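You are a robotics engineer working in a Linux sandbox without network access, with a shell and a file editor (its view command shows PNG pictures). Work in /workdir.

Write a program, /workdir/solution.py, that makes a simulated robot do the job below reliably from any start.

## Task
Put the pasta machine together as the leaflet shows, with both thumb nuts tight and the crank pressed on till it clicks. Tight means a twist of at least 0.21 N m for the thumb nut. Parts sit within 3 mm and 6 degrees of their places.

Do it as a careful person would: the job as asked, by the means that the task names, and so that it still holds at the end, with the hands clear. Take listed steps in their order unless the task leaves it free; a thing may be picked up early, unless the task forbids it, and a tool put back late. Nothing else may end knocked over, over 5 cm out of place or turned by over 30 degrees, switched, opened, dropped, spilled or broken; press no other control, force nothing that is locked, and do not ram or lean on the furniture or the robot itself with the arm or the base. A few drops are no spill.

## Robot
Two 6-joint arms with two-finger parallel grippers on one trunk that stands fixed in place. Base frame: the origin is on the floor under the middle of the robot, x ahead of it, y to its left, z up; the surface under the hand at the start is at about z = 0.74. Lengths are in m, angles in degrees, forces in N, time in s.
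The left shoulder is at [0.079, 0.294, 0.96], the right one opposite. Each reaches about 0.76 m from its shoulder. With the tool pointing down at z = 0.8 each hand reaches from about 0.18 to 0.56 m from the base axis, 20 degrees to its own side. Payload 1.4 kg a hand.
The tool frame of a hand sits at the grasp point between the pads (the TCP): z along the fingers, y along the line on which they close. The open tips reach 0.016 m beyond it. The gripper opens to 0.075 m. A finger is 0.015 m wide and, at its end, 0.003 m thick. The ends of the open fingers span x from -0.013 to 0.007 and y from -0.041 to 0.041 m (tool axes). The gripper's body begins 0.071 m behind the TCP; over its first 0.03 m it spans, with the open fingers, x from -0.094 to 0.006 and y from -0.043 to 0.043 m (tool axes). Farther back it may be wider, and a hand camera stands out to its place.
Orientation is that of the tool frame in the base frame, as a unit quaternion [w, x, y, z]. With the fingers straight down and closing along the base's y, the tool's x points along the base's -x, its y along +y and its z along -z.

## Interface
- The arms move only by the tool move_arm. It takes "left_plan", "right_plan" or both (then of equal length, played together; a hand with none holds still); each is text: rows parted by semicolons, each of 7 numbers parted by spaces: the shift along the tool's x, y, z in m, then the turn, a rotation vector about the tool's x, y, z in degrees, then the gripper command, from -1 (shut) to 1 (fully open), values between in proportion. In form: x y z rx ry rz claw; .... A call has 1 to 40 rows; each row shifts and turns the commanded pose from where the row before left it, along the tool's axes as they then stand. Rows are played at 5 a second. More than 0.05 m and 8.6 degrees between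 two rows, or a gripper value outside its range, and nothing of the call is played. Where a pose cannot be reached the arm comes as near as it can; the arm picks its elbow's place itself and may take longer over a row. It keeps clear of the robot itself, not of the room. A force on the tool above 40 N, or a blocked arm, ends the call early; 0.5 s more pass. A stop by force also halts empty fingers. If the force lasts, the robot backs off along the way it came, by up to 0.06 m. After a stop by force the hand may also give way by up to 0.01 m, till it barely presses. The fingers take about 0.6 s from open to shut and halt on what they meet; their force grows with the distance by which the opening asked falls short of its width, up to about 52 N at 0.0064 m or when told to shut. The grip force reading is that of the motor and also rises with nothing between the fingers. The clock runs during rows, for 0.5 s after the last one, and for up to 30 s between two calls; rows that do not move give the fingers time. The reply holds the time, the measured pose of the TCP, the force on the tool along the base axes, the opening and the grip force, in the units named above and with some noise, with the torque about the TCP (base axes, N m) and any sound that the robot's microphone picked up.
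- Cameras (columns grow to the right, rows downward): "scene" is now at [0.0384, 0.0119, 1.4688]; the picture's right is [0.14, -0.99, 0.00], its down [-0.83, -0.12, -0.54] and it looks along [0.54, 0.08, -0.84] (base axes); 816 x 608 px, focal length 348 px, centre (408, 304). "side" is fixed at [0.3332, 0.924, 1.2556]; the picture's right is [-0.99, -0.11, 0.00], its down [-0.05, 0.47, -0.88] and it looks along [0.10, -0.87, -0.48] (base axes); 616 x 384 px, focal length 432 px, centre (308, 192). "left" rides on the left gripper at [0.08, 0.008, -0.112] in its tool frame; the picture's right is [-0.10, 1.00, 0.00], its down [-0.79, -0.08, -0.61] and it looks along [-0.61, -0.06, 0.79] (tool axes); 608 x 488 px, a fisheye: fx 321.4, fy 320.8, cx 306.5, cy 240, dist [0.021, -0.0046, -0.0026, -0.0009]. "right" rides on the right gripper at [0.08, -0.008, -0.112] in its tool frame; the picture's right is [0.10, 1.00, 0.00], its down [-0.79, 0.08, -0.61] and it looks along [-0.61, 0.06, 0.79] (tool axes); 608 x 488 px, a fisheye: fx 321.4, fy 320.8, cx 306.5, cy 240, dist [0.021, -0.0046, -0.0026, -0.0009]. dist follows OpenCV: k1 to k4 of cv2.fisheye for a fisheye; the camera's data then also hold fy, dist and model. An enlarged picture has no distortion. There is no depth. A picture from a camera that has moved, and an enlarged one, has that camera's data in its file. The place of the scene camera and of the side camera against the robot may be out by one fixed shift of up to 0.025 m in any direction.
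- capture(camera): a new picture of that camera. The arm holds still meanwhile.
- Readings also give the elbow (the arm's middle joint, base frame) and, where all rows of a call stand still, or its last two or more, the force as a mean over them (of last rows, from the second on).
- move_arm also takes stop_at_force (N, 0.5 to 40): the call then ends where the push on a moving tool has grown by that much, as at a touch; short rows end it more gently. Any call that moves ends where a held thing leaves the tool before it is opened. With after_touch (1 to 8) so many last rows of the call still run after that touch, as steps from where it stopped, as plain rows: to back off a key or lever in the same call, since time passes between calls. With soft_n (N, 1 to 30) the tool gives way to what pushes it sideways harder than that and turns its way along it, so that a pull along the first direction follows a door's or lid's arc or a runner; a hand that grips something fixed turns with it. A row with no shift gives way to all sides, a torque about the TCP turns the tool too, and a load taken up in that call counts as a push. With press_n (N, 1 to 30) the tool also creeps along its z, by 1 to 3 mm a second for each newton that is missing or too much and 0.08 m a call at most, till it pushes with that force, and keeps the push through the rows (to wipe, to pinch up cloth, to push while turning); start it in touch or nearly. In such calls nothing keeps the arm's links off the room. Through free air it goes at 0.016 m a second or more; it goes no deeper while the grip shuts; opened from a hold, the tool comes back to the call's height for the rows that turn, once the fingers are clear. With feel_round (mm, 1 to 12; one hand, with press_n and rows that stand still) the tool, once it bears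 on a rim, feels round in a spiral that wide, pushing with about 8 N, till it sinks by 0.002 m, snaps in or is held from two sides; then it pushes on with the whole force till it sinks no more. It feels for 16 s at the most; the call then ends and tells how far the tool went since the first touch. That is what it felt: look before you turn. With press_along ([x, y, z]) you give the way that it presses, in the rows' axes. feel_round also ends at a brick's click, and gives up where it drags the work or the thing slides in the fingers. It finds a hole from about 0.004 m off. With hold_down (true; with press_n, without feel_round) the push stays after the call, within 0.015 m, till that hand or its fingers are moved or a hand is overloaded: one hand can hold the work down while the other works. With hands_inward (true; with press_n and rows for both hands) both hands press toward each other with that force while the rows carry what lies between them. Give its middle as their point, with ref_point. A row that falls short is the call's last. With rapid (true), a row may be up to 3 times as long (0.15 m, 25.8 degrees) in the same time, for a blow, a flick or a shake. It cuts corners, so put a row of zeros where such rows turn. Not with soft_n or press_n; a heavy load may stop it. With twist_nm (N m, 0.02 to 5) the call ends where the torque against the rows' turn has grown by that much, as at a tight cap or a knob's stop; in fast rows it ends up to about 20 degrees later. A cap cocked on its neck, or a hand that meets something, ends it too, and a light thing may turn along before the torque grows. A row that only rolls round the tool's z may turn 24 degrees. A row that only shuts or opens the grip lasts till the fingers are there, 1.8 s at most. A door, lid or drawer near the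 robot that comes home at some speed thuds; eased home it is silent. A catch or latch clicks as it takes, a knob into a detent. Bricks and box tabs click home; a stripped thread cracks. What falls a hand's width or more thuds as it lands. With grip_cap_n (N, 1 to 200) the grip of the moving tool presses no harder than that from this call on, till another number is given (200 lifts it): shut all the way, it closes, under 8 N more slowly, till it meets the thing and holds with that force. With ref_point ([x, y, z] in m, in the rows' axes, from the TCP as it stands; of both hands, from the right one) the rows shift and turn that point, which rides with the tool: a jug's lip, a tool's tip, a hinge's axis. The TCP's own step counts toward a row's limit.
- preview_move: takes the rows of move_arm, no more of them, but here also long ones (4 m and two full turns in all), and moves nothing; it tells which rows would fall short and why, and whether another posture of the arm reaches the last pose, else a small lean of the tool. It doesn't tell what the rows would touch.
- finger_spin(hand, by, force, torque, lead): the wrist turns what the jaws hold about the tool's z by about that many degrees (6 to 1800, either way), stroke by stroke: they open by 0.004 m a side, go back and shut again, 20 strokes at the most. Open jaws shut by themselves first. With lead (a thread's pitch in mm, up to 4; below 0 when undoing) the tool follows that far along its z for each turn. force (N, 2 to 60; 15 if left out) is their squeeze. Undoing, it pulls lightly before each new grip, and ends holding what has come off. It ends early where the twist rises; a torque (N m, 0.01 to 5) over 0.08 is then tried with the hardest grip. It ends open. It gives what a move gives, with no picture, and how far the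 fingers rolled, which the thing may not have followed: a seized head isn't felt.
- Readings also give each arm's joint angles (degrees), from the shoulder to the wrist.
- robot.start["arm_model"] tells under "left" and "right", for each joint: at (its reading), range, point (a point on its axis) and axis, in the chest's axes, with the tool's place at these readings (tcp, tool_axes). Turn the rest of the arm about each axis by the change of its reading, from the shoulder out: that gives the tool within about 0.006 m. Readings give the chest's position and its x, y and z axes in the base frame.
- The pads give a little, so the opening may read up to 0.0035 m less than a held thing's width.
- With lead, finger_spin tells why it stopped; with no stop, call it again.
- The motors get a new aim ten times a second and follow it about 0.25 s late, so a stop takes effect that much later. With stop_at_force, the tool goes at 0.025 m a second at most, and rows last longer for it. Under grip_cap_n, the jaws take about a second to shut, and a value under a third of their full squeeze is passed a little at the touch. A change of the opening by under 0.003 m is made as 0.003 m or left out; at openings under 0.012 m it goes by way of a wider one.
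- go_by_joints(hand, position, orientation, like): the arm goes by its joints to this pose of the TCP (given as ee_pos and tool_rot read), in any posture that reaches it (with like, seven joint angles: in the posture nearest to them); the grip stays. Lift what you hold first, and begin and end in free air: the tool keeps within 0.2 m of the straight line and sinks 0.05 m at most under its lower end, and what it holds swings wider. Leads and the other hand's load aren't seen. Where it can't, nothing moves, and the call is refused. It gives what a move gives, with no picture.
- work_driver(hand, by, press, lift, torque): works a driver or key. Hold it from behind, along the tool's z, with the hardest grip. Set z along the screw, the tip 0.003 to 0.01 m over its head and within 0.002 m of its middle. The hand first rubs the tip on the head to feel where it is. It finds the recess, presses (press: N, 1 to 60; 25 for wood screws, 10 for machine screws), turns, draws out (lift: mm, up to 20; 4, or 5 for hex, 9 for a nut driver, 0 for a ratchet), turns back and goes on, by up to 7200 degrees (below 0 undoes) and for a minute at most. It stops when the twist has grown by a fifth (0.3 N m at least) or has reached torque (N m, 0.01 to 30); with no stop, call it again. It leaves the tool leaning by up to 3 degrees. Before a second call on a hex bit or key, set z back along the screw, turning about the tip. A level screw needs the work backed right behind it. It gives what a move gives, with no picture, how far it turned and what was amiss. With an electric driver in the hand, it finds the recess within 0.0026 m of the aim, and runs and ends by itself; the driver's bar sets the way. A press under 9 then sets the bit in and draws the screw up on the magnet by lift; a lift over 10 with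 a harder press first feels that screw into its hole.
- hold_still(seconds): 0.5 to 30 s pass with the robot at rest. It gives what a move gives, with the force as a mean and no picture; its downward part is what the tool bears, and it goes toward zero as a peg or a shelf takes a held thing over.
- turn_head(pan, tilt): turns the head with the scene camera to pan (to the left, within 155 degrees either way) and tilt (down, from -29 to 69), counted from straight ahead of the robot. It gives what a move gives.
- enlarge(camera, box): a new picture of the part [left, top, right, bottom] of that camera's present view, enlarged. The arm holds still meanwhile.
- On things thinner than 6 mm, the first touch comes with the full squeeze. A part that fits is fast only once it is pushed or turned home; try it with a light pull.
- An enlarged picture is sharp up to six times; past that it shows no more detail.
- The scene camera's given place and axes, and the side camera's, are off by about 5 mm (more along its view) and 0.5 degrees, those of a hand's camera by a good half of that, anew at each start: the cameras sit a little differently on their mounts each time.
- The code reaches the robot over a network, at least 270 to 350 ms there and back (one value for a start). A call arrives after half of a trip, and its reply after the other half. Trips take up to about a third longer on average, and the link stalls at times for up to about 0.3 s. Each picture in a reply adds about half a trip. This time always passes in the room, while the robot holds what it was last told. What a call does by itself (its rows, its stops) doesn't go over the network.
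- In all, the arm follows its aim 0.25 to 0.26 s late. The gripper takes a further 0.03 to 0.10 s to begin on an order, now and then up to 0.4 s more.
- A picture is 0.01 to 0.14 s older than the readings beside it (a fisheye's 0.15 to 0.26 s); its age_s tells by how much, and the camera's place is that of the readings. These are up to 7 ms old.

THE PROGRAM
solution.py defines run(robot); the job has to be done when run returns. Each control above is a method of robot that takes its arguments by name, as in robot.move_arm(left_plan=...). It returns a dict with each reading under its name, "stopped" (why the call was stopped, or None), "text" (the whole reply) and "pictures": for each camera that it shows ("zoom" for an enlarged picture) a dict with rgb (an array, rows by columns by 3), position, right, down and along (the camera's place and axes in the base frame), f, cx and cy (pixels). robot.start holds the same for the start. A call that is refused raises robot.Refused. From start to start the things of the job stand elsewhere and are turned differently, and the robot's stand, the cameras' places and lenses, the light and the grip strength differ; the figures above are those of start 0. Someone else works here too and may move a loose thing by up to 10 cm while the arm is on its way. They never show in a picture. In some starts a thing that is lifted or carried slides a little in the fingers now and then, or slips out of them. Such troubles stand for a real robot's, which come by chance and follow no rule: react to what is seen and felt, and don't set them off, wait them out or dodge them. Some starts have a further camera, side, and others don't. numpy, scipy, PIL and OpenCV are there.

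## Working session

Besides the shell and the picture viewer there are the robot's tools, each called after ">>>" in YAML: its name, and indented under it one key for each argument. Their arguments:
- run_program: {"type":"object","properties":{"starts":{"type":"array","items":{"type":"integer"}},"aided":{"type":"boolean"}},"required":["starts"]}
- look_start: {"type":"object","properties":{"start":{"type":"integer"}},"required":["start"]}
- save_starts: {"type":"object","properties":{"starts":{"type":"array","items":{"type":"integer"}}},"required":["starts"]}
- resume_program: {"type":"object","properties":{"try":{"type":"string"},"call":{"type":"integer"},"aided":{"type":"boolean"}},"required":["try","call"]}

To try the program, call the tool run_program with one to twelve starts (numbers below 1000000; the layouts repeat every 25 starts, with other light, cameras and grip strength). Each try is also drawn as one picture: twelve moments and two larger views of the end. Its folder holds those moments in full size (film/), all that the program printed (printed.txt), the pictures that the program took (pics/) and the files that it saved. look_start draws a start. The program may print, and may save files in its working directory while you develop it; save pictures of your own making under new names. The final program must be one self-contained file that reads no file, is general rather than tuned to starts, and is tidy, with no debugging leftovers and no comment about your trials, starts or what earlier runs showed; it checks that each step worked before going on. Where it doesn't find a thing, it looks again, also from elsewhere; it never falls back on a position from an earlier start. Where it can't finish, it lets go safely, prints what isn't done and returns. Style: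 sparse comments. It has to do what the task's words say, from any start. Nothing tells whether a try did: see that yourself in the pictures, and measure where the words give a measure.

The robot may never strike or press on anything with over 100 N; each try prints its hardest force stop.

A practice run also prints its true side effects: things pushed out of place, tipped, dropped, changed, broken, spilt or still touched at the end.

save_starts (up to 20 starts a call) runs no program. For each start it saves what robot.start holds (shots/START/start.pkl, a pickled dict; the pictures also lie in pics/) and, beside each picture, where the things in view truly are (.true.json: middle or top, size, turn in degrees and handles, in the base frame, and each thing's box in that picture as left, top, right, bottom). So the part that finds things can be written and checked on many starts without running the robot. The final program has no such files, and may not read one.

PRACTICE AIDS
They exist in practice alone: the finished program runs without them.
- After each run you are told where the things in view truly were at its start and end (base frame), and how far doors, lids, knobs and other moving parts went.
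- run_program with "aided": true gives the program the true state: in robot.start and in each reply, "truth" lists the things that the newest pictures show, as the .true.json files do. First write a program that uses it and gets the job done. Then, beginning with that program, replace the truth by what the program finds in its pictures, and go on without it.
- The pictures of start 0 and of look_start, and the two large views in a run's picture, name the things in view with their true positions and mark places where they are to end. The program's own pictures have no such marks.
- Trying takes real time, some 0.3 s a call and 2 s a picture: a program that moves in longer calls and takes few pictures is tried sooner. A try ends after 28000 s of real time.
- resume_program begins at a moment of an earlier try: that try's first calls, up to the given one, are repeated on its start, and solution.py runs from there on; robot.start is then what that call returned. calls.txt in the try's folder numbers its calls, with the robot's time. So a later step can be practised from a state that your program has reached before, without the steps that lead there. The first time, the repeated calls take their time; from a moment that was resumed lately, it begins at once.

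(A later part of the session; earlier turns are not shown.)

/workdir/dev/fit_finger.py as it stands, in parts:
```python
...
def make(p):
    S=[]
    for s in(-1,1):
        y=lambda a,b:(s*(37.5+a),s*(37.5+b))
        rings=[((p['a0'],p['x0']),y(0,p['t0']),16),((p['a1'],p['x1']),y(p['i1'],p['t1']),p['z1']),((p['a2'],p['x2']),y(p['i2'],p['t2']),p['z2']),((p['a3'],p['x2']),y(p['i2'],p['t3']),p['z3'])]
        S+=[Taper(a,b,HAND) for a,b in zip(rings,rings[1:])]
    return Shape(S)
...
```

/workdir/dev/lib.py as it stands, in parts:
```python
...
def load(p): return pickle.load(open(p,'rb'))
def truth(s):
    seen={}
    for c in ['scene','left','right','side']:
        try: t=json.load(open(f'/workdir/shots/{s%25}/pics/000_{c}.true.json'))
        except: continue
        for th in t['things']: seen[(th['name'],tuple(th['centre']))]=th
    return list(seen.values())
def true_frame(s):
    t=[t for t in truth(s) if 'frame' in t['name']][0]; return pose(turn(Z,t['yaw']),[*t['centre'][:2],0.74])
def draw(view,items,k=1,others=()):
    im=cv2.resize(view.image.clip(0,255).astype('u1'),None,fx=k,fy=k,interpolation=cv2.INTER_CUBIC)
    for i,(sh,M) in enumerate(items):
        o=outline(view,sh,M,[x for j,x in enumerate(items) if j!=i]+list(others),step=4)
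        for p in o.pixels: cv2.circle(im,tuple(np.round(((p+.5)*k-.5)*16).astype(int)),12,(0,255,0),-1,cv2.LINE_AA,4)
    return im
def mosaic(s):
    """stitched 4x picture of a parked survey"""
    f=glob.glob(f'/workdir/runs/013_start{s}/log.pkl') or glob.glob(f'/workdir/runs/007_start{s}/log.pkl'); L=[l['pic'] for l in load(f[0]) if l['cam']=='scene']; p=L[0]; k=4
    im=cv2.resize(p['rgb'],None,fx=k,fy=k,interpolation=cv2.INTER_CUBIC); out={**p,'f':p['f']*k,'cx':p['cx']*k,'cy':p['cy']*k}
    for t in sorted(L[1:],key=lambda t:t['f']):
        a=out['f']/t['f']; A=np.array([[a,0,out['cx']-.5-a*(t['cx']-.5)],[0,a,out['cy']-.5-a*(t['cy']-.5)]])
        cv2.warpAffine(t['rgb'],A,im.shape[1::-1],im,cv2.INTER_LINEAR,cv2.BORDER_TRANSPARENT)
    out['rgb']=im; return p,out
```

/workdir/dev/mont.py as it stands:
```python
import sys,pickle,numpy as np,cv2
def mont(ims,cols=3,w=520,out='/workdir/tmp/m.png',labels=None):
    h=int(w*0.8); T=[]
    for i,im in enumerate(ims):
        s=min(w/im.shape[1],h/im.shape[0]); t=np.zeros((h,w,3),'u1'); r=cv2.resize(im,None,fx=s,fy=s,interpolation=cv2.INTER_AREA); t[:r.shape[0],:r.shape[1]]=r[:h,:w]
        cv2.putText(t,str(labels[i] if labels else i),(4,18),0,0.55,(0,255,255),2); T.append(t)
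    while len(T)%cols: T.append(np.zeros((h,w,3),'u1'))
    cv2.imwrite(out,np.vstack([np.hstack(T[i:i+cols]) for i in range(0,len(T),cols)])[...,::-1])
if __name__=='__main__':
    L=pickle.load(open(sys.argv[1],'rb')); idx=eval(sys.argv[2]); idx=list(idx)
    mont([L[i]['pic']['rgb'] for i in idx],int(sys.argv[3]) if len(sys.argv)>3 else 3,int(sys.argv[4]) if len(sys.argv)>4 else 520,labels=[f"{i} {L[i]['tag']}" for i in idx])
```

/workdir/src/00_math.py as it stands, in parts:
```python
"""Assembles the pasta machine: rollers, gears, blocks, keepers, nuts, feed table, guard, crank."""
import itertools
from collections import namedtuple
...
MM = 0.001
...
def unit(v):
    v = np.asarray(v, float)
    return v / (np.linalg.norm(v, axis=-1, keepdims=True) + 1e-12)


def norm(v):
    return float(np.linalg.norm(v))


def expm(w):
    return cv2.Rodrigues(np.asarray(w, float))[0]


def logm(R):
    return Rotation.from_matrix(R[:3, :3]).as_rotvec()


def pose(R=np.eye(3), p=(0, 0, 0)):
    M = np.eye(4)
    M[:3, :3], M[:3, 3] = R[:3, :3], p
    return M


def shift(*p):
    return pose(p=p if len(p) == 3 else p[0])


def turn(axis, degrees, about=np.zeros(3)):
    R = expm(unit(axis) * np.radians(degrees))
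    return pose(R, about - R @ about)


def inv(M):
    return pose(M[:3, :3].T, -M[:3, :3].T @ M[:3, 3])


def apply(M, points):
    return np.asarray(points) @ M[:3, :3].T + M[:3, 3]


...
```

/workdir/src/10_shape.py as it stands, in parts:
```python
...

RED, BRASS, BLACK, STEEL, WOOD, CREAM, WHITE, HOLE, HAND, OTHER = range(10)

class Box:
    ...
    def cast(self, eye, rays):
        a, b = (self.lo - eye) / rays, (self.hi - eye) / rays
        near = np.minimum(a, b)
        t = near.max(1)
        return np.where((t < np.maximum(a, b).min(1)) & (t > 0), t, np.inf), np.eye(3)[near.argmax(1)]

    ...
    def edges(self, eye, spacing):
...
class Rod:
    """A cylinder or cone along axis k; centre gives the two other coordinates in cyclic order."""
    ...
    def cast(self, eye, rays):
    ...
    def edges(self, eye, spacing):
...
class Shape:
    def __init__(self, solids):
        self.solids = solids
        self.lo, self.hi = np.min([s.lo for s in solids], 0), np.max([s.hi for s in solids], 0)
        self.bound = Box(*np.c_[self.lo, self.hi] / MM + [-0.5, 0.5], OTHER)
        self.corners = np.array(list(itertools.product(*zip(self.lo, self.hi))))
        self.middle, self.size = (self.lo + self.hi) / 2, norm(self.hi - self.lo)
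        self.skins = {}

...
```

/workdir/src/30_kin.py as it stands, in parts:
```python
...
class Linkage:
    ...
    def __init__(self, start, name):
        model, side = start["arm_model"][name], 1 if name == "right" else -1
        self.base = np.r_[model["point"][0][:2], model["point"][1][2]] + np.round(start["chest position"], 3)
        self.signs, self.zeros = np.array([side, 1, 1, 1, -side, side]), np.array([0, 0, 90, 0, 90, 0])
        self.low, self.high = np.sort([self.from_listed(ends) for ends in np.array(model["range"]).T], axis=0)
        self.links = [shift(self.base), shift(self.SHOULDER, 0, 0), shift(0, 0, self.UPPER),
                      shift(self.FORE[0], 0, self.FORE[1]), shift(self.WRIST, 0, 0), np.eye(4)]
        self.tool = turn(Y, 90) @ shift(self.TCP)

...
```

View /workdir/tmp/m.png

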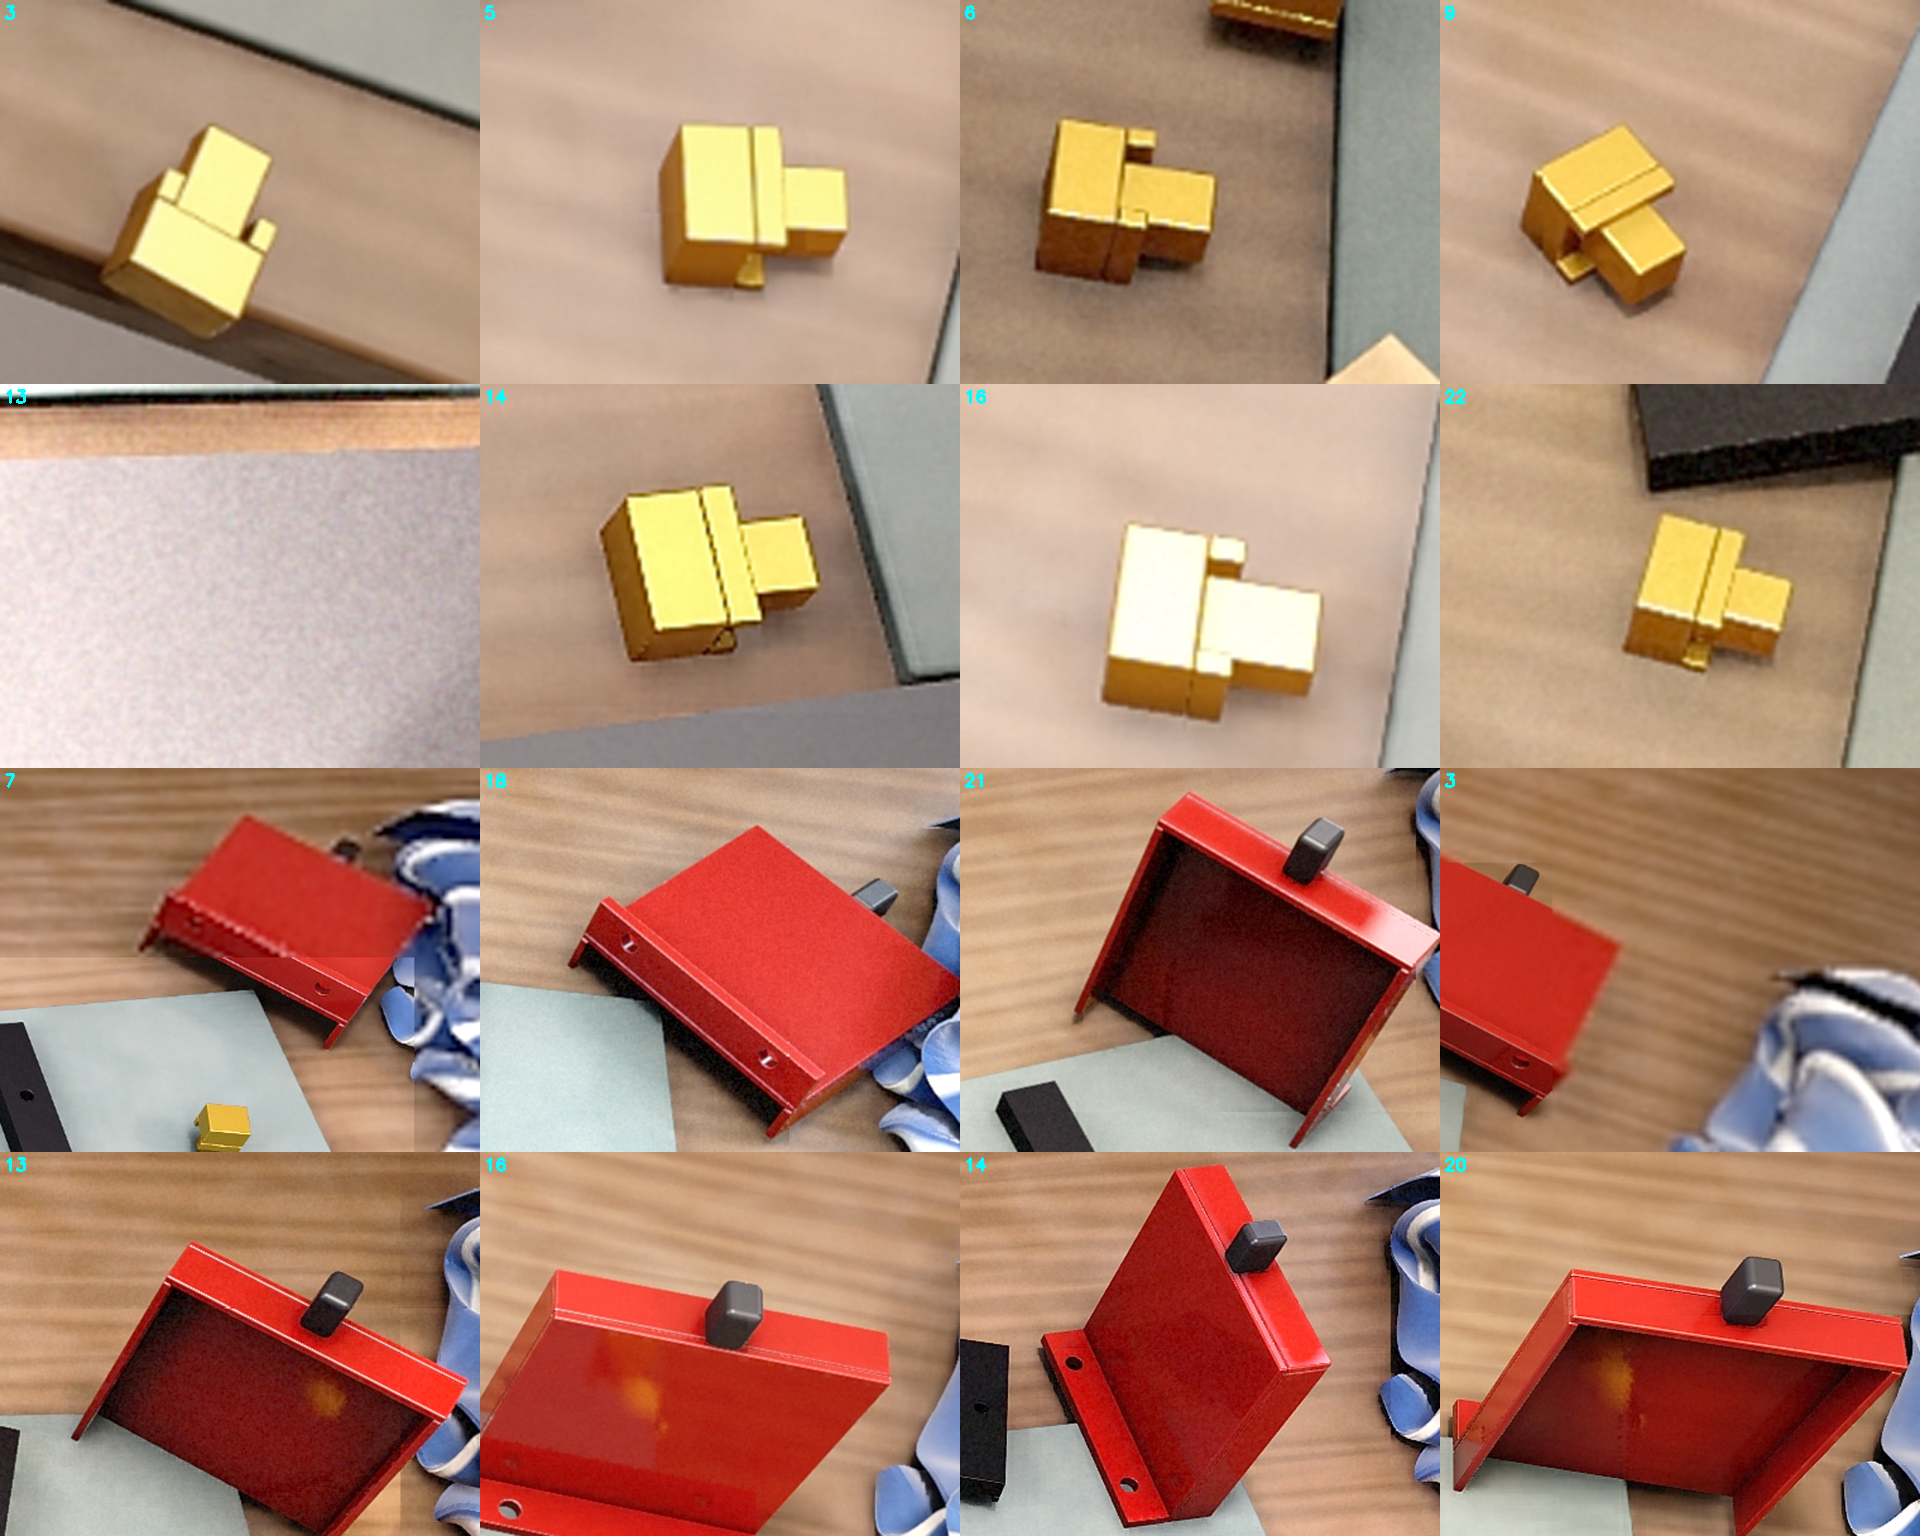

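```bash
cd /workdir
sed -i 's/^RED, BRASS, BLACK, STEEL, WOOD, CREAM, WHITE, HOLE, HAND, OTHER = range(10)/RED, BRASS, BLACK, STEEL, WOOD, CREAM, WHITE, HOLE, MAT, HAND, OTHER = range(11)/' src/10_shape.py
cp src/20_vision.py dev/old_vision.py
cat > src/20_vision.py <<'E'
# ---------------------------------------------------------------- pictures

def likeness(colours, material):
    return np.ones(colours.shape[:-1], np.float32) * 0.5


class View:
    """One picture with its lens; pose has the columns right, down, along and position."""

    def __init__(self, picture, white=np.ones(3)):
        self.image = cv2.GaussianBlur(picture["rgb"].astype(np.float32), (0, 0), 0.7)
        self.focal = np.array([picture["f"], picture.get("fy", picture["f"])])
        self.centre = np.array([picture["cx"], picture["cy"]]) - 0.5
        self.dist = picture["dist"] if picture.get("model") == "fisheye" else None
        u, _, vt = np.linalg.svd(np.c_[picture["right"], picture["down"], picture["along"]])
        self.pose = pose(u @ vt, picture["position"])
        self.white = np.float32(white)
        self.noise = 1.5 + 1.5 * float(np.median(np.abs(np.diff(self.image[::4], axis=1)).sum(2)))
        self.cache = {}

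    def placed(self, M):
        view = copy.copy(self)
        view.pose = M
        return view

    def halved(self, times):
        if times <= 0:
            return self
        if "half" not in self.cache:
            view = self.cache["half"] = copy.copy(self)
            view.image, view.focal, view.centre = cv2.pyrDown(self.image), self.focal / 2, self.centre / 2
            view.cache = {}
        return self.cache["half"].placed(self.pose).halved(times - 1)

    def scale(self, point):
        return self.focal[0] / max(norm(point - self.pose[:3, 3]), 0.08)

    def bend(self, t):
        return t * np.polyval([*self.dist[::-1], 1], t * t)

    def project(self, points):
        if self.dist is None:
            return points[:, :2] / np.maximum(points[:, 2:], 1e-4) * self.focal + self.centre
        r = np.hypot(points[:, 0], points[:, 1]) + 1e-12
        t = np.minimum(np.arctan2(r, points[:, 2]), 1.4)
        return points[:, :2] * (self.bend(t) / r)[:, None] * self.focal + self.centre

    def pixels(self, points):
        return self.project((np.atleast_2d(points) - self.pose[:3, 3]) @ self.pose[:3, :3])

    def rays(self, pixels):
        p = (np.atleast_2d(pixels) - self.centre) / self.focal
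        if self.dist is None:
            return unit(np.c_[p, np.ones(len(p))]) @ self.pose[:3, :3].T
        grid = np.linspace(0, 1.4, 400)
        t = np.interp(np.hypot(p[:, 0], p[:, 1]), self.bend(grid), grid)
        return np.c_[unit(p) * np.sin(t)[:, None], np.cos(t)] @ self.pose[:3, :3].T

    def on_plane(self, pixels, z):
        rays = self.rays(pixels)
        return self.pose[:3, 3] + rays * ((z - self.pose[2, 3]) / np.minimum(rays[:, 2:], -0.01))

    def shows(self, pixels, margin=3):
        ok = np.all((pixels > margin) & (pixels < np.array(self.image.shape[1::-1]) - 1 - margin), axis=-1)
        return ok & (np.linalg.norm((pixels - self.centre) / self.focal, axis=-1) < (9 if self.dist is None else 1.03))

    def colours(self, pixels):
        maps = pixels.reshape(len(pixels), -1, 2).astype(np.float32)
        found = cv2.remap(self.image, maps, None, cv2.INTER_LINEAR, borderMode=cv2.BORDER_REPLICATE)
        return found.reshape(*pixels.shape[:-1], 3)

    def like(self, material):
        if material not in self.cache:
            self.cache[material] = likeness(self.image / self.white, material)
        return self.cache[material]

    def ridges(self):
        """How much of an edge there is near each pixel, for eight directions of its normal."""
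        if "ridges" not in self.cache:
            gx, gy = (cv2.Sobel(self.image, cv2.CV_32F, a, 1 - a, scale=0.25) for a in (1, 0))
            xx, yy, xy = ((a * b).sum(2) for a, b in ((gx, gx), (gy, gy), (gx, gy)))
            layers = []
            for phi in np.arange(8) * np.pi / 4:
                lead = np.maximum((xx - yy) * np.float32(np.cos(phi)) + xy * np.float32(2 * np.sin(phi)), 0)
                layer = (lead / (xx + yy + 1e-3)) ** 2 * lead / (lead + np.float32((4 * self.noise) ** 2))
                layers.append((layer + cv2.dilate(layer, np.ones((3, 3), np.uint8))) / 2)
            self.cache["ridges"] = np.array(layers)
        return self.cache["ridges"]


def trace(bodies, eye, rays):
    """What rays meet first among bodies, each given as (shape, pose)."""
    depth, normal = np.full(len(rays), np.inf), np.zeros_like(rays)
    material, owner = np.full(len(rays), OTHER), np.full(len(rays), -1)
    for index, (shape, M) in enumerate(bodies):
        t, n, m = shape.cast(apply(inv(M), eye), rays @ M[:3, :3])
        nearer = t < depth
        depth[nearer], normal[nearer], material[nearer], owner[nearer] = t[nearer], n[nearer], m[nearer], index
    return depth, normal, material, owner


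Outline = namedtuple("Outline", "points pixels normals materials weights")


def outline(view, shape, M, others=(), step=5):
    """The visible edges of a shape at pose M, with the material on either side of each."""
    eye, scale = view.pose[:3, 3], view.scale(apply(M, shape.middle))
    points, tangents = shape.edges(apply(inv(M), eye), np.clip(step / scale, shape.size / 70, shape.size / 12))
    seen = apply(M, points)
    pixels = view.pixels(seen)
    along = view.pixels(apply(M, points + 1e-4 * tangents)) - pixels
    length = np.linalg.norm(along, axis=1) / (1e-4 * scale)
    keep = view.shows(pixels) & (length > 0.2)
    points, pixels, distance = points[keep], pixels[keep], np.linalg.norm(seen[keep] - eye, axis=1)
    normals = unit(along[keep] @ [[0, 1], [-1, 0]])
    reach = normals * ((0.6 * MM + shape.size / 300) * view.focal[0] / distance)[:, None]
    found = trace([(shape, M), *others], eye, view.rays(np.vstack([pixels - reach, pixels + reach])))
    depth, normal, material, owner = (a.reshape(2, len(points), *a.shape[1:]) for a in found)
    behind = np.minimum(depth - distance, 1)
    own = (owner == 0) & (np.abs(behind) < 7 * MM)
    contrast = material[0] != material[1]
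    crease = (np.abs((normal[0] * normal[1]).sum(1)) < 0.8) | (np.abs(behind[0] - behind[1]) > 7 * MM)
    weights = np.minimum(length[keep], 1) * np.where(contrast, 1, np.where(material[0] == BLACK, 0.15, 0.5))
    keep = own.any(0) & (own | (behind > -2 * MM)).all(0) & (contrast | crease)
    return Outline(points[keep], pixels[keep], normals[keep], material.T[keep], weights[keep])


# ---------------------------------------------------------------- fitting shapes to pictures

COLOURED = ()


def edge_candidates(view, line, reach):
    """Offsets along each outline point's normal at which an edge lies, and how well each suits."""
    steps = np.arange(-reach - 2, reach + 3)
    pixels = line.pixels[:, None] + steps[None, :, None] * line.normals[:, None]
    aside = 1.5 * (line.normals @ [[0, -1], [1, 0]])[:, None]
    left, middle, right = (view.colours(pixels + k * aside) for k in (-1, 0, 1))
    colours = (left + middle + right) / 3
    slope = np.linalg.norm(colours[:, 2:] - colours[:, :-2], axis=2)
    across = np.linalg.norm(right - left, axis=2)[:, 2:-2] / 1.5
    a, b, c = slope[:, :-2], slope[:, 1:-1], slope[:, 2:]
    peak = (b > a) & (b >= c)
    offsets = steps[2:-2] + np.where(peak, 0.5 * (a - c) / np.minimum(a - 2 * b + c, -1e-6), 0)
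    suits = peak * b * b / (b * b + (3 * view.noise) ** 2) * (b * b / (b * b + across ** 2 + 1e-6)) ** 2
    for material in COLOURED:
        rows = np.flatnonzero((line.materials == material).any(1))
        if len(rows):
            like = likeness(colours[rows] / view.white, material)
            for side, part in enumerate((like[:, :-4], like[:, 4:])):
                inside = (line.materials[rows, side] == material)[:, None]
                suits[rows] *= np.where(inside, 0.4 + 0.6 * part, 1 - 0.5 * part)
    return offsets, suits


def nudged(M, middle, step):
    centre, R = apply(M, middle), expm(step[3:])
    return pose(R, centre + step[:3] - R @ centre) @ M


Fit = namedtuple("Fit", "pose support evidence information")


def fit(view, shape, M, spread, others=(), blur=2 * MM, finest=0.2 * MM, anchor=None):
    """Draws a shape onto the picture's edges; spread (3 x mm, 3 x degrees) says how far it may lie from anchor."""
    anchor = M if anchor is None else anchor
    prior = np.diag((np.array(spread) * ([MM] * 3 + [np.pi / 180] * 3)) ** -2.0)
    scale = view.scale(apply(M, shape.middle))
    finest = max(finest, shape.roughness, 0.9 / scale)
    stages = np.geomspace(max(blur, finest), finest, 2 + int(1.5 * np.log2(max(blur / finest, 1))))
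    for width in stages:
        level = max(0, int(np.log2(width * scale / 1.2)))
        small, sigma = view.halved(level), width * scale / 2 ** level
        line = outline(small, shape, M, others)
        if len(line.points) < 8:
            return Fit(M, 0.0, 0.0, prior * 0)
        offsets, suits = edge_candidates(small, line, int(3 * sigma) + 2)
        J = np.stack([((small.pixels(apply(nudged(M, shape.middle, 1e-5 * e), line.points)) - line.pixels)
                       * line.normals).sum(1) / 1e-5 for e in np.eye(6)], 1)
        away = np.r_[apply(M, shape.middle) - apply(anchor, shape.middle), logm(M @ inv(anchor))]
        step = np.zeros(6)
        for _ in range(6):
            shares = suits * np.exp(-0.5 * ((offsets - (J @ step)[:, None]) / sigma) ** 2)
            total = shares.sum(1)
            weights = 0.3 * line.weights * total / (total + 0.15) / sigma ** 2
            information = J.T @ (J * weights[:, None])
            aims = (shares * offsets).sum(1) / (total + 1e-9)
            step = np.linalg.solve(information + prior, J.T @ (weights * aims) - prior @ away)
        M = nudged(M, shape.middle, step)
    support = float(np.average(shares.max(1), weights=line.weights))
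    return Fit(M, support, (support - 0.25) * np.sqrt(line.weights.sum()), information)


def slide(view, shape, M, reach, others=(), grain=None):
    """The best place for a shape within reach of M, by shifts in the picture alone, and its score."""
    centre = apply(M, shape.middle)
    small = view.halved(int(round(np.log2((grain or shape.size / 45) * view.scale(centre)))))
    line = outline(small, shape, M, others, step=2.5)
    if len(line.points) < 8:
        return M, 0.0
    n = int(reach * small.scale(centre)) + 1
    moves = np.mgrid[-n:n + 1, -n:n + 1].reshape(2, -1).T
    moves = moves[np.hypot(*moves.T) <= n]
    height, width = small.image.shape[:2]

    def under(layer, pixels, first=0):
        x, y = np.round(pixels).astype(np.int32).T
        index = (first * height + y) * width + x
        return layer.take(index[None] + (moves[:, 1] * width + moves[:, 0])[:, None], mode="clip")

    bins = np.round(np.arctan2(line.normals[:, 1], line.normals[:, 0]) * 8 / np.pi).astype(np.int32) % 8
    suits = under(small.ridges(), line.pixels, bins)
    for material in COLOURED:
        rows = np.flatnonzero((line.materials == material).any(1))
        for side in (0, 1) if len(rows) else ():
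            like = under(small.like(material), line.pixels[rows] + (4 * side - 2) * line.normals[rows])
            suits[:, rows] *= np.where(line.materials[rows, side] == material, 0.4 + 0.6 * like, 1 - 0.5 * like)
    scores = suits @ line.weights / line.weights.sum()
    ray = small.rays(small.pixels(centre) + moves[scores.argmax()])[0]
    eye = view.pose[:3, 3]
    return shift(eye + ray * norm(centre - eye) - centre) @ M, float(scores.max())
E
sed -i 's/^import itertools/import copy\nimport itertools/' src/00_math.py
python3 - <<'E'
import re
p='/workdir/src/10_shape.py'; s=open(p).read()
s=s.replace("""    def __init__(self, solids):
        self.solids = solids
""","""    def __init__(self, solids, roughness=0.0):
        self.solids, self.roughness = solids, roughness * MM
""")
open(p,'w').write(s)
p='/workdir/dev/lib.py'; s=open(p).read()
a=s.index('def draw'); b=s.index('def mosaic')
s=s[:a]+'''def draw(view,items,k=1,others=(),gamma=1,box=None):
    x0,y0,x1,y1=[int(x) for x in box] if box is not None else (0,0,*view.image.shape[1::-1]); x0=max(x0,0); y0=max(y0,0)
    im=view.image[y0:y1,x0:x1]; im=cv2.resize((255*(im/255).clip(0,1)**gamma).astype('u1'),None,fx=k,fy=k,interpolation=cv2.INTER_CUBIC)
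    for i,(sh,M) in enumerate(items):
        o=outline(view,sh,M,[x for j,x in enumerate(items) if j!=i]+list(others),step=4/k)
        for p,w in zip(o.pixels,o.weights): cv2.circle(im,tuple(np.round(((p-[x0,y0]+.5)*k-.5)*16).astype(int)),12,(0,255,0) if w>.5 else (0,220,255),-1,cv2.LINE_AA,4)
    return im
def closeup(view,sh,M,w=400,others=(),gamma=.7,pad=.15):
    c=view.pixels(apply(M,sh.corners)); lo,hi=c.min(0),c.max(0); h=max(hi[0]-lo[0],(hi[1]-lo[1])/.8)*(.5+pad); m=(lo+hi)/2
    H,W=view.image.shape[:2]; m=np.clip(m,0,[W,H]); h=min(h,2000)
    return draw(view,[(sh,M)],w/2/h,others,gamma,[m[0]-h,m[1]-.8*h,m[0]+h,m[1]+.8*h])
'''+s[b:]
open(p,'w').write(s)
E
cat > dev/shapefit.py <<'E'
"""joint fit of shape parameters and poses; obs = [view, M, spread, others, anchor]"""
from lib import *
from scipy.spatial import cKDTree
def step(make,par,obs,free,width,psig=0.5):
    sh=make(par); shs=[make({**par,k:par[k]+0.003}) for k in free]; nf=len(free)
    H=np.eye(nf)/psig**2; g=np.zeros(nf); blocks=[]; sup=[]
    for v,M,spread,others,anchor in obs:
        scale=v.scale(apply(M,sh.middle)); w_=max(width*MM,0.9/scale,sh.roughness); lv=max(0,int(np.log2(w_*scale/1.2))); v=v.halved(lv); s_=w_*scale/2**lv
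        o=outline(v,sh,M,others,step=3)
        if len(o.points)<8: blocks.append(None); sup.append(0); continue
        eye=apply(inv(M),v.pose[:3,3]); sp=np.clip(3/v.scale(apply(M,sh.middle)),sh.size/70,sh.size/12)
        raw=sh.edges(eye,sp)[0]; idx=cKDTree(raw).query(o.points)[1]; Js=[]
        for s2 in shs:
            r2=s2.edges(eye,sp)[0]; p2=r2[idx] if len(r2)==len(raw) else o.points
            Js.append(np.clip(((v.pixels(apply(M,p2))-o.pixels)*o.normals).sum(1)/0.003,-40,40))
        A=np.array([((v.pixels(apply(nudged(M,sh.middle,e*1e-5),o.points))-o.pixels)*o.normals).sum(1)/1e-5 for e in np.eye(6)]).T
        off,w=edge_candidates(v,o,int(3*s_)+2); r=w*np.exp(-off**2/2/s_**2); S=r.sum(1); R=(r*off).sum(1)/(S+1e-9); W=S/(S+0.15)/s_**2*0.3*o.weights; B=np.array(Js).T.reshape(len(S),nf)
        sup.append(round(float(np.average(r.max(1),weights=o.weights)),2)); pr=np.diag((np.array(spread)*([MM]*3+[np.pi/180]*3))**-2.)
        away=np.r_[apply(M,sh.middle)-apply(anchor,sh.middle),logm(M@inv(anchor))]
        Hi=np.linalg.inv(A.T@(A*W[:,None])+pr); Hab=A.T@(B*W[:,None]); ga=A.T@(W*R)-pr@away
        H+=B.T@(B*W[:,None])-Hab.T@Hi@Hab; g+=B.T@(W*R)-Hab.T@Hi@ga; blocks.append((Hi,Hab,ga))
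    d=np.linalg.solve(H,g) if nf else np.zeros(0)
    for k,x in zip(free,d): par[k]=float(par[k]+1.3*x)
    for o,b in zip(obs,blocks):
        if b: o[1]=nudged(o[1],sh.middle,1.3*b[0]@(b[2]-b[1]@d))
    return sup
def show(make,par,obs,cols=4,w=480,labels=None): mont([closeup(o[0],make(par),o[1],w,o[3]) for o in obs],cols,w,labels=labels)
def pp(par): print({k:round(v,2) for k,v in par.items()})
E
cat > dev/models.py <<'E'
from shapefit import *
def frame(p):
    g=lambda k:p[k]; S=[Box((-115,115),(-93.5,93.5),(0,g('b')),RED,2)]
    for c in (g('xl'),g('xr')):
        xs=(c-g('t'),c+g('t')); y=g('yc'); w=g('w'); a,b=g('s')-g('sw'),g('s')+g('sw')
        S+=[Box(xs,(y-w,y+w),(g('b')-1,g('zs')),RED,0.6)]+[Box(xs,(y+u,y+v),(g('zs')-1,g('zt')),RED,g('ft')) for u,v in((-w,-b),(-a,a),(b,w))]
        S+=[Rod(2,(c,y),(g('zt'),g('zstud')),3,STEEL)]
    for s in(-1,1):
        c=(g('px')+s*g('pd'),g('py')); S+=[Rod(2,c,(g('b'),g('pz')),g('pr'),STEEL),Rod(2,c,(g('pz'),g('pz2')),g('pr2'),STEEL)]
        c=(g('dx'),g('yc')+s*g('dd')); S+=[Rod(2,c,(g('b'),g('dz')-1.5),g('dr'),STEEL,(True,False)),Rod(2,c,(g('dz')-1.5,g('dz')),(g('dr'),g('dr')-1.5),STEEL)]
    S+=[Box((g('l0'),g('l1')),(g('l2'),g('l3')),(g('b'),g('b')+.2),WHITE,0)]
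    return Shape(S)
P={}
P['frame']={'b':12,'xl':-51.2,'xr':81.2,'t':6,'yc':-18.5,'w':60,'s':36,'sw':6.4,'zs':73.3,'zt':132.5,'ft':0.8,'zstud':166,'px':15,'pd':35,'py':78,'pz':82,'pr':7,'pz2':92,'pr2':3.8,'dx':-104.6,'dd':40,'dz':24.8,'dr':4,'l0':-30.3,'l1':60.3,'l2':-90.7,'l3':-74.5}
def block(p): return Shape([Box((-p['a'],p['a']),(-p['b'],p['b']),(0,p['h']),BRASS,.5),Box((-p['ta'],p['ta']),(-p['tb'],p['tb']),(-p['th'],0),BRASS,.5)]+[Box((s*p['li'],s*p['lo']),(-p['lb'],p['lb']),(-p['lh'],0),BRASS,.5) for s in(-1,1)])
P['block']=dict(a=9.5,b=11,h=12,ta=5.7,tb=5.9,th=17,li=6.5,lo=9.5,lb=11,lh=5)
def roller(p,mat=STEEL): return Shape([Rod(0,(0,0),(-p['b'],p['b']),p['r'],mat),Rod(0,(0,0),(-p['l0'],p['l1']),p['j'],STEEL)])
P['roller']=dict(b=58,r=15.5,l0=91,l1=91,j=6)
def grooved(p): return roller(p,BRASS)
P['grooved']=dict(P['roller'])
def drive(p): return Shape([Rod(0,(0,0),(-p['b'],p['b']),p['r'],STEEL),Rod(0,(0,0),(-p['l0'],p['l1']),p['j'],STEEL),Rod(0,(0,0),(p['l1'],p['l2']),p['t'],BLACK)])
P['drive']=dict(b=58,r=15.5,l0=91,l1=83,j=6,l2=104,t=5.7)
def gear(p): return Shape([Rod(0,(0,0),(-p['h'],p['h']),p['r'],CREAM),Rod(0,(0,0),(-p['h']-.05,p['h']+.05),p['b'],HOLE)],.4)
P['gear']=dict(h=7,r=15,b=6.4)
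def keeper(p): return Shape([Box((-p['a'],p['a']),(-p['b'],p['b']),(0,p['h']),BLACK),Rod(2,(0,0),(-.05,p['h']+.05),p['r'],HOLE)]+[Box((s*p['li'],s*p['a']),(-p['b'],p['b']),(-p['lh'],0),BLACK,.5) for s in(-1,1)])
P['keeper']=dict(a=13.5,b=53,h=8,r=3.6,li=10.3,lh=6)
def feed(p): return Shape([Box((-p['a'],p['a']),(-p['b'],p['b']),(0,p['h']),WOOD)]+[Rod(2,(s*p['d'],p['y']),(-.05,p['h']+.05),p['r'],HOLE) for s in(-1,1)])
P['feed']=dict(a=56,b=24,h=12,d=35,y=0,r=4.5)
def nut(p): return Shape([Rod(2,(0,0),(p['c'],p['h']),p['r'],STEEL),Rod(2,(0,0),(0,p['c']),p['rc'],STEEL,(True,False)),Rod(2,(0,0),(-.05,p['h']+.05),p['b'],HOLE)],.25)
P['nut']=dict(c=4,h=16,r=13,rc=7,b=3.2)
def guard(p):
    w,d,h,t=p['w'],p['d'],p['h'],p['t']
    return Shape([Box((0,t),(-w,w),(0,h),RED),Box((0,d),(-w,w),(h-t,h),RED),Box((-p['f'],0),(-p['fw'],p['fw']),(0,p['fh']),RED),Box((p['k0'],p['k1']),(-p['kw'],p['kw']),(h,p['kh']),BLACK,2)]+[Box((0,d),(s*(w-t),s*w),(0,h),RED) for s in(-1,1)]+[Rod(2,(p['hx'],s*p['hy']),(-.05,p['fh']+.05),p['hr'],HOLE) for s in(-1,1)])
P['guard']=dict(w=60,d=24,h=118,t=3,f=20,fw=60,fh=5,k0=2,k1=20,kw=7,kh=138,hx=-10,hy=40,hr=4.6)
def crank(p):
    L=p['L']
    return Shape([Rod(0,(0,0),(0,p['hl']),p['hr'],STEEL),Rod(0,(0,0),(-.05,2),p['b'],HOLE),Box((p['hl'],p['al']),(-p['aw'],p['aw']),(-L-p['e1'],p['e0']),STEEL,p['af']),Rod(0,(0,-L),(p['al'],p['gl']-3),p['gr'],BLACK,(True,False)),Rod(0,(0,-L),(p['gl']-3,p['gl']),(p['gr'],p['gr']-3),BLACK,(False,True))])
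P['crank']=dict(L=55,hl=22,hr=10.5,b=6.5,al=27,aw=9,e0=8,e1=8,af=1,gl=66,gr=10)
E
cat > dev/cams.py <<'E'
"""scene mosaics with the camera set right by the frame -> data/cams.pkl"""
from models import *
out={}; sh=frame(P['frame'])
for s in range(25):
    if s==23: continue
    p,m=mosaic(s); v=View(m); F=true_frame(s); t=time.time()
    M,sc=slide(v,sh,F,0.05); f=fit(v,sh,M,(30,30,30,1,1,1),blur=5*MM)
    out[s]=F@inv(f.pose)@v.pose; print(s,round(sc,2),round(f.support,2),((f.pose[:3,3]-F[:3,3])*1e3).round(1),np.degrees(logm(f.pose@inv(F))).round(2),round(time.time()-t,2),round(v.noise,1))
pickle.dump(out,open('data/cams.pkl','wb'))
E
python3 dev/cams.py
```

```text
0 0.48 0.67 [ -3.3   2.6 -18.4] [ 0.11  0.38 -0.34] 0.1 3.5
1 0.5 0.67 [ 11.5  -7.  -15.6] [-0.07  0.06 -0.47] 0.1 3.3
2 0.51 0.71 [ 14.9  -4.5 -17.8] [-0.25 -0.32 -0.4 ] 0.1 2.6
3 0.53 0.62 [-5.   5.5 -7.2] [0.08 0.34 0.48] 0.11 2.8
4 0.57 0.63 [  6.9  -2.  -16.7] [-0.31  0.09  0.23] 0.13 3.0
5 0.52 0.69 [  8.6  -8.5 -13. ] [-0.06  0.06 -0.9 ] 0.1 2.7
6 0.5 0.63 [  3.6  12.  -14.7] [ 0.4  -0.33  0.29] 0.11 3.5
7 0.56 0.69 [-4.9 -2.9  1.7] [-0.11 -0.55  0.16] 0.1 2.7
8 0.53 0.76 [  8.3   7.7 -16.4] [ 0.24 -0.05  0.4 ] 0.11 2.5
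9 0.5 0.67 [ -1.4  11.8 -11.8] [ 0.06  0.41 -0.54] 0.09 3.3
10 0.51 0.61 [ -3.1   1.3 -14.6] [ 0.44 -0.16 -0.34] 0.12 3.6
11 0.56 0.67 [-0.4  3.1 -9.4] [0.28 0.5  0.07] 0.1 2.6
12 0.51 0.63 [  2.5   1.5 -10.2] [-0.4  -0.51  0.57] 0.12 5.0
13 0.5 0.7 [ 10.6  -4.4 -16.5] [-0.11 -0.31 -0.69] 0.12 4.0
14 0.49 0.64 [ 3.2 -0.3 -1.8] [ 0.42 -0.13 -0.08] 0.1 3.6
15 0.54 0.65 [ 12.5   2.  -19.1] [0.52 0.07 0.1 ] 0.12 4.0
16 0.55 0.71 [  1.9  -0.5 -23.1] [-0.09  0.23  0.05] 0.11 3.2
17 0.57 0.69 [ 8.9  1.8 -9.7] [-0.06 -0.15  0.82] 0.11 2.9
18 0.55 0.61 [ 12.5  -2.1 -17.8] [ 0.11  0.04 -0.55] 0.12 4.5
19 0.54 0.64 [ 9.1 -2.9 -3.4] [-0.11 -0.09 -0.18] 0.1 3.0
20 0.57 0.67 [  8.   -1.1 -10.3] [-0.35  0.26  0.22] 0.11 2.9
21 0.56 0.64 [  8.4 -12.7  -9.9] [-0.05 -0.09 -0.56] 0.12 3.9
22 0.47 0.63 [ 1.2 -6.2 -7.5] [-0.1  -0.55 -0.36] 0.1 4.8
24 0.54 0.63 [ 6.5 -2.3 -8.4] [-0.24 -0.14  0.37] 0.11 3.0
```

```bash
cd /workdir && cat > dev/fitparts.py <<'E'
from models import *
cams=load('data/cams.pkl'); OBS={k:[] for k in P}; VIEWS={}
def small(v,M,sh,pad=40):
    c=v.pixels(apply(M,sh.corners)); lo=np.maximum(c.min(0)-pad,0).astype(int)//8*8; hi=(c.max(0)+pad).astype(int)
    w=copy.copy(v); w.image=v.image[lo[1]:hi[1],lo[0]:hi[0]].copy(); w.centre=v.centre-lo; w.cache={}; return w
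names={'bearing block':'block','keeper bar':'keeper','feed table':'feed','smooth roller':'roller','grooved roller':'grooved','drive roller':'drive','gear':'gear'}
for s,cam in cams.items():
    v=View(mosaic(s)[1]).placed(cam)
    for t in truth(s):
        k=names.get(t['name'])
        if not k: continue
        sh=globals()[k](P[k]); c=shift(t['centre'])
        if k in('roller','grooved','drive','gear'): Rs=[turn(Z,t['yaw']-90)]
        elif t['tilt']<3: Rs=[turn(Z,t['yaw'])]
        elif k=='block' and t['tilt']>80: Rs=[turn(Z,y)@turn(Y,90)@turn(Z,r) for y in range(0,360,10) for r in(0,90)]
        else: continue
        w=small(v,c@Rs[0]@shift(-sh.middle),sh)
        if min(w.image.shape[:2])<40: continue
        M,sc=max((slide(w,sh,c@R@shift(-sh.middle),.006) for R in Rs),key=lambda x:x[1]); A=pose(M,c[:3,3]-M[:3,:3]@sh.middle)
        OBS[k].append([w,M,(5,5,.7,.7,.7,5),(),A]); w.s=s
for k,free in(('block',None),('keeper',None),('feed',None),('roller',['b','r','l0','l1','j']),('grooved',None),('drive',None),('gear',None)):
    obs=OBS[k]; par=P[k]; mk=globals()[k]
    for w in(1.5,1,.7): sup=step(mk,par,obs,[],w)
    obs=OBS[k]=[o for o,s in zip(obs,sup) if s>np.median(sup)*.85][-40:]
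    for w in(1.5,1.2,1,1,.7,.7,.5,.5,.3,.3,.3): sup=step(mk,par,obs,list(par),w)
    print(k,len(obs),np.percentile(sup,[0,50,100])); pp(par)
pickle.dump({k:[(o[0].s,o[1]) for o in v] for k,v in OBS.items()},open('data/partposes.pkl','wb'))
mont([closeup(o[0],globals()[k](P[k]),o[1],480) for k in('block','keeper','feed','drive','gear','grooved') for o in OBS[k][-2:]],4,480)
E
time python3 dev/fitparts.py
```

```text
block 40 [0.63 0.74 0.84]
{'a': 9.57, 'b': 10.85, 'h': 11.97, 'ta': 5.75, 'tb': 5.91, 'th': 16.34, 'li': 6.66, 'lo': 9.7, 'lb': 10.96, 'lh': 4.76}
keeper 40 [0.68  0.895 0.96 ]
{'a': 13.49, 'b': 52.76, 'h': 13.46, 'r': 3.66, 'li': 13.28, 'lh': -0.37}
feed 11 [0.86 0.94 0.95]
{'a': 56.16, 'b': 24.18, 'h': 11.77, 'd': 35.03, 'y': -0.08, 'r': 4.38}
roller 19 [0.36 0.67 0.72]
{'b': 59.01, 'r': 15.15, 'l0': 90.38, 'l1': 90.83, 'j': 5.89}
grooved 34 [0.27  0.495 0.6  ]
{'b': 59.02, 'r': 14.96, 'l0': 90.12, 'l1': 90.72, 'j': 5.95}
drive 14 [0.64  0.695 0.76 ]
{'b': 59.06, 'r': 15.12, 'l0': 90.25, 'l1': 81.62, 'j': 5.97, 'l2': 103.48, 't': 5.68}
gear 40 [0.51 0.6  0.8 ]
{'h': 6.99, 'r': 15.7, 'b': 7.39}
real	0m30.478s
user	0m31.447s
sys	0m1.520s
```

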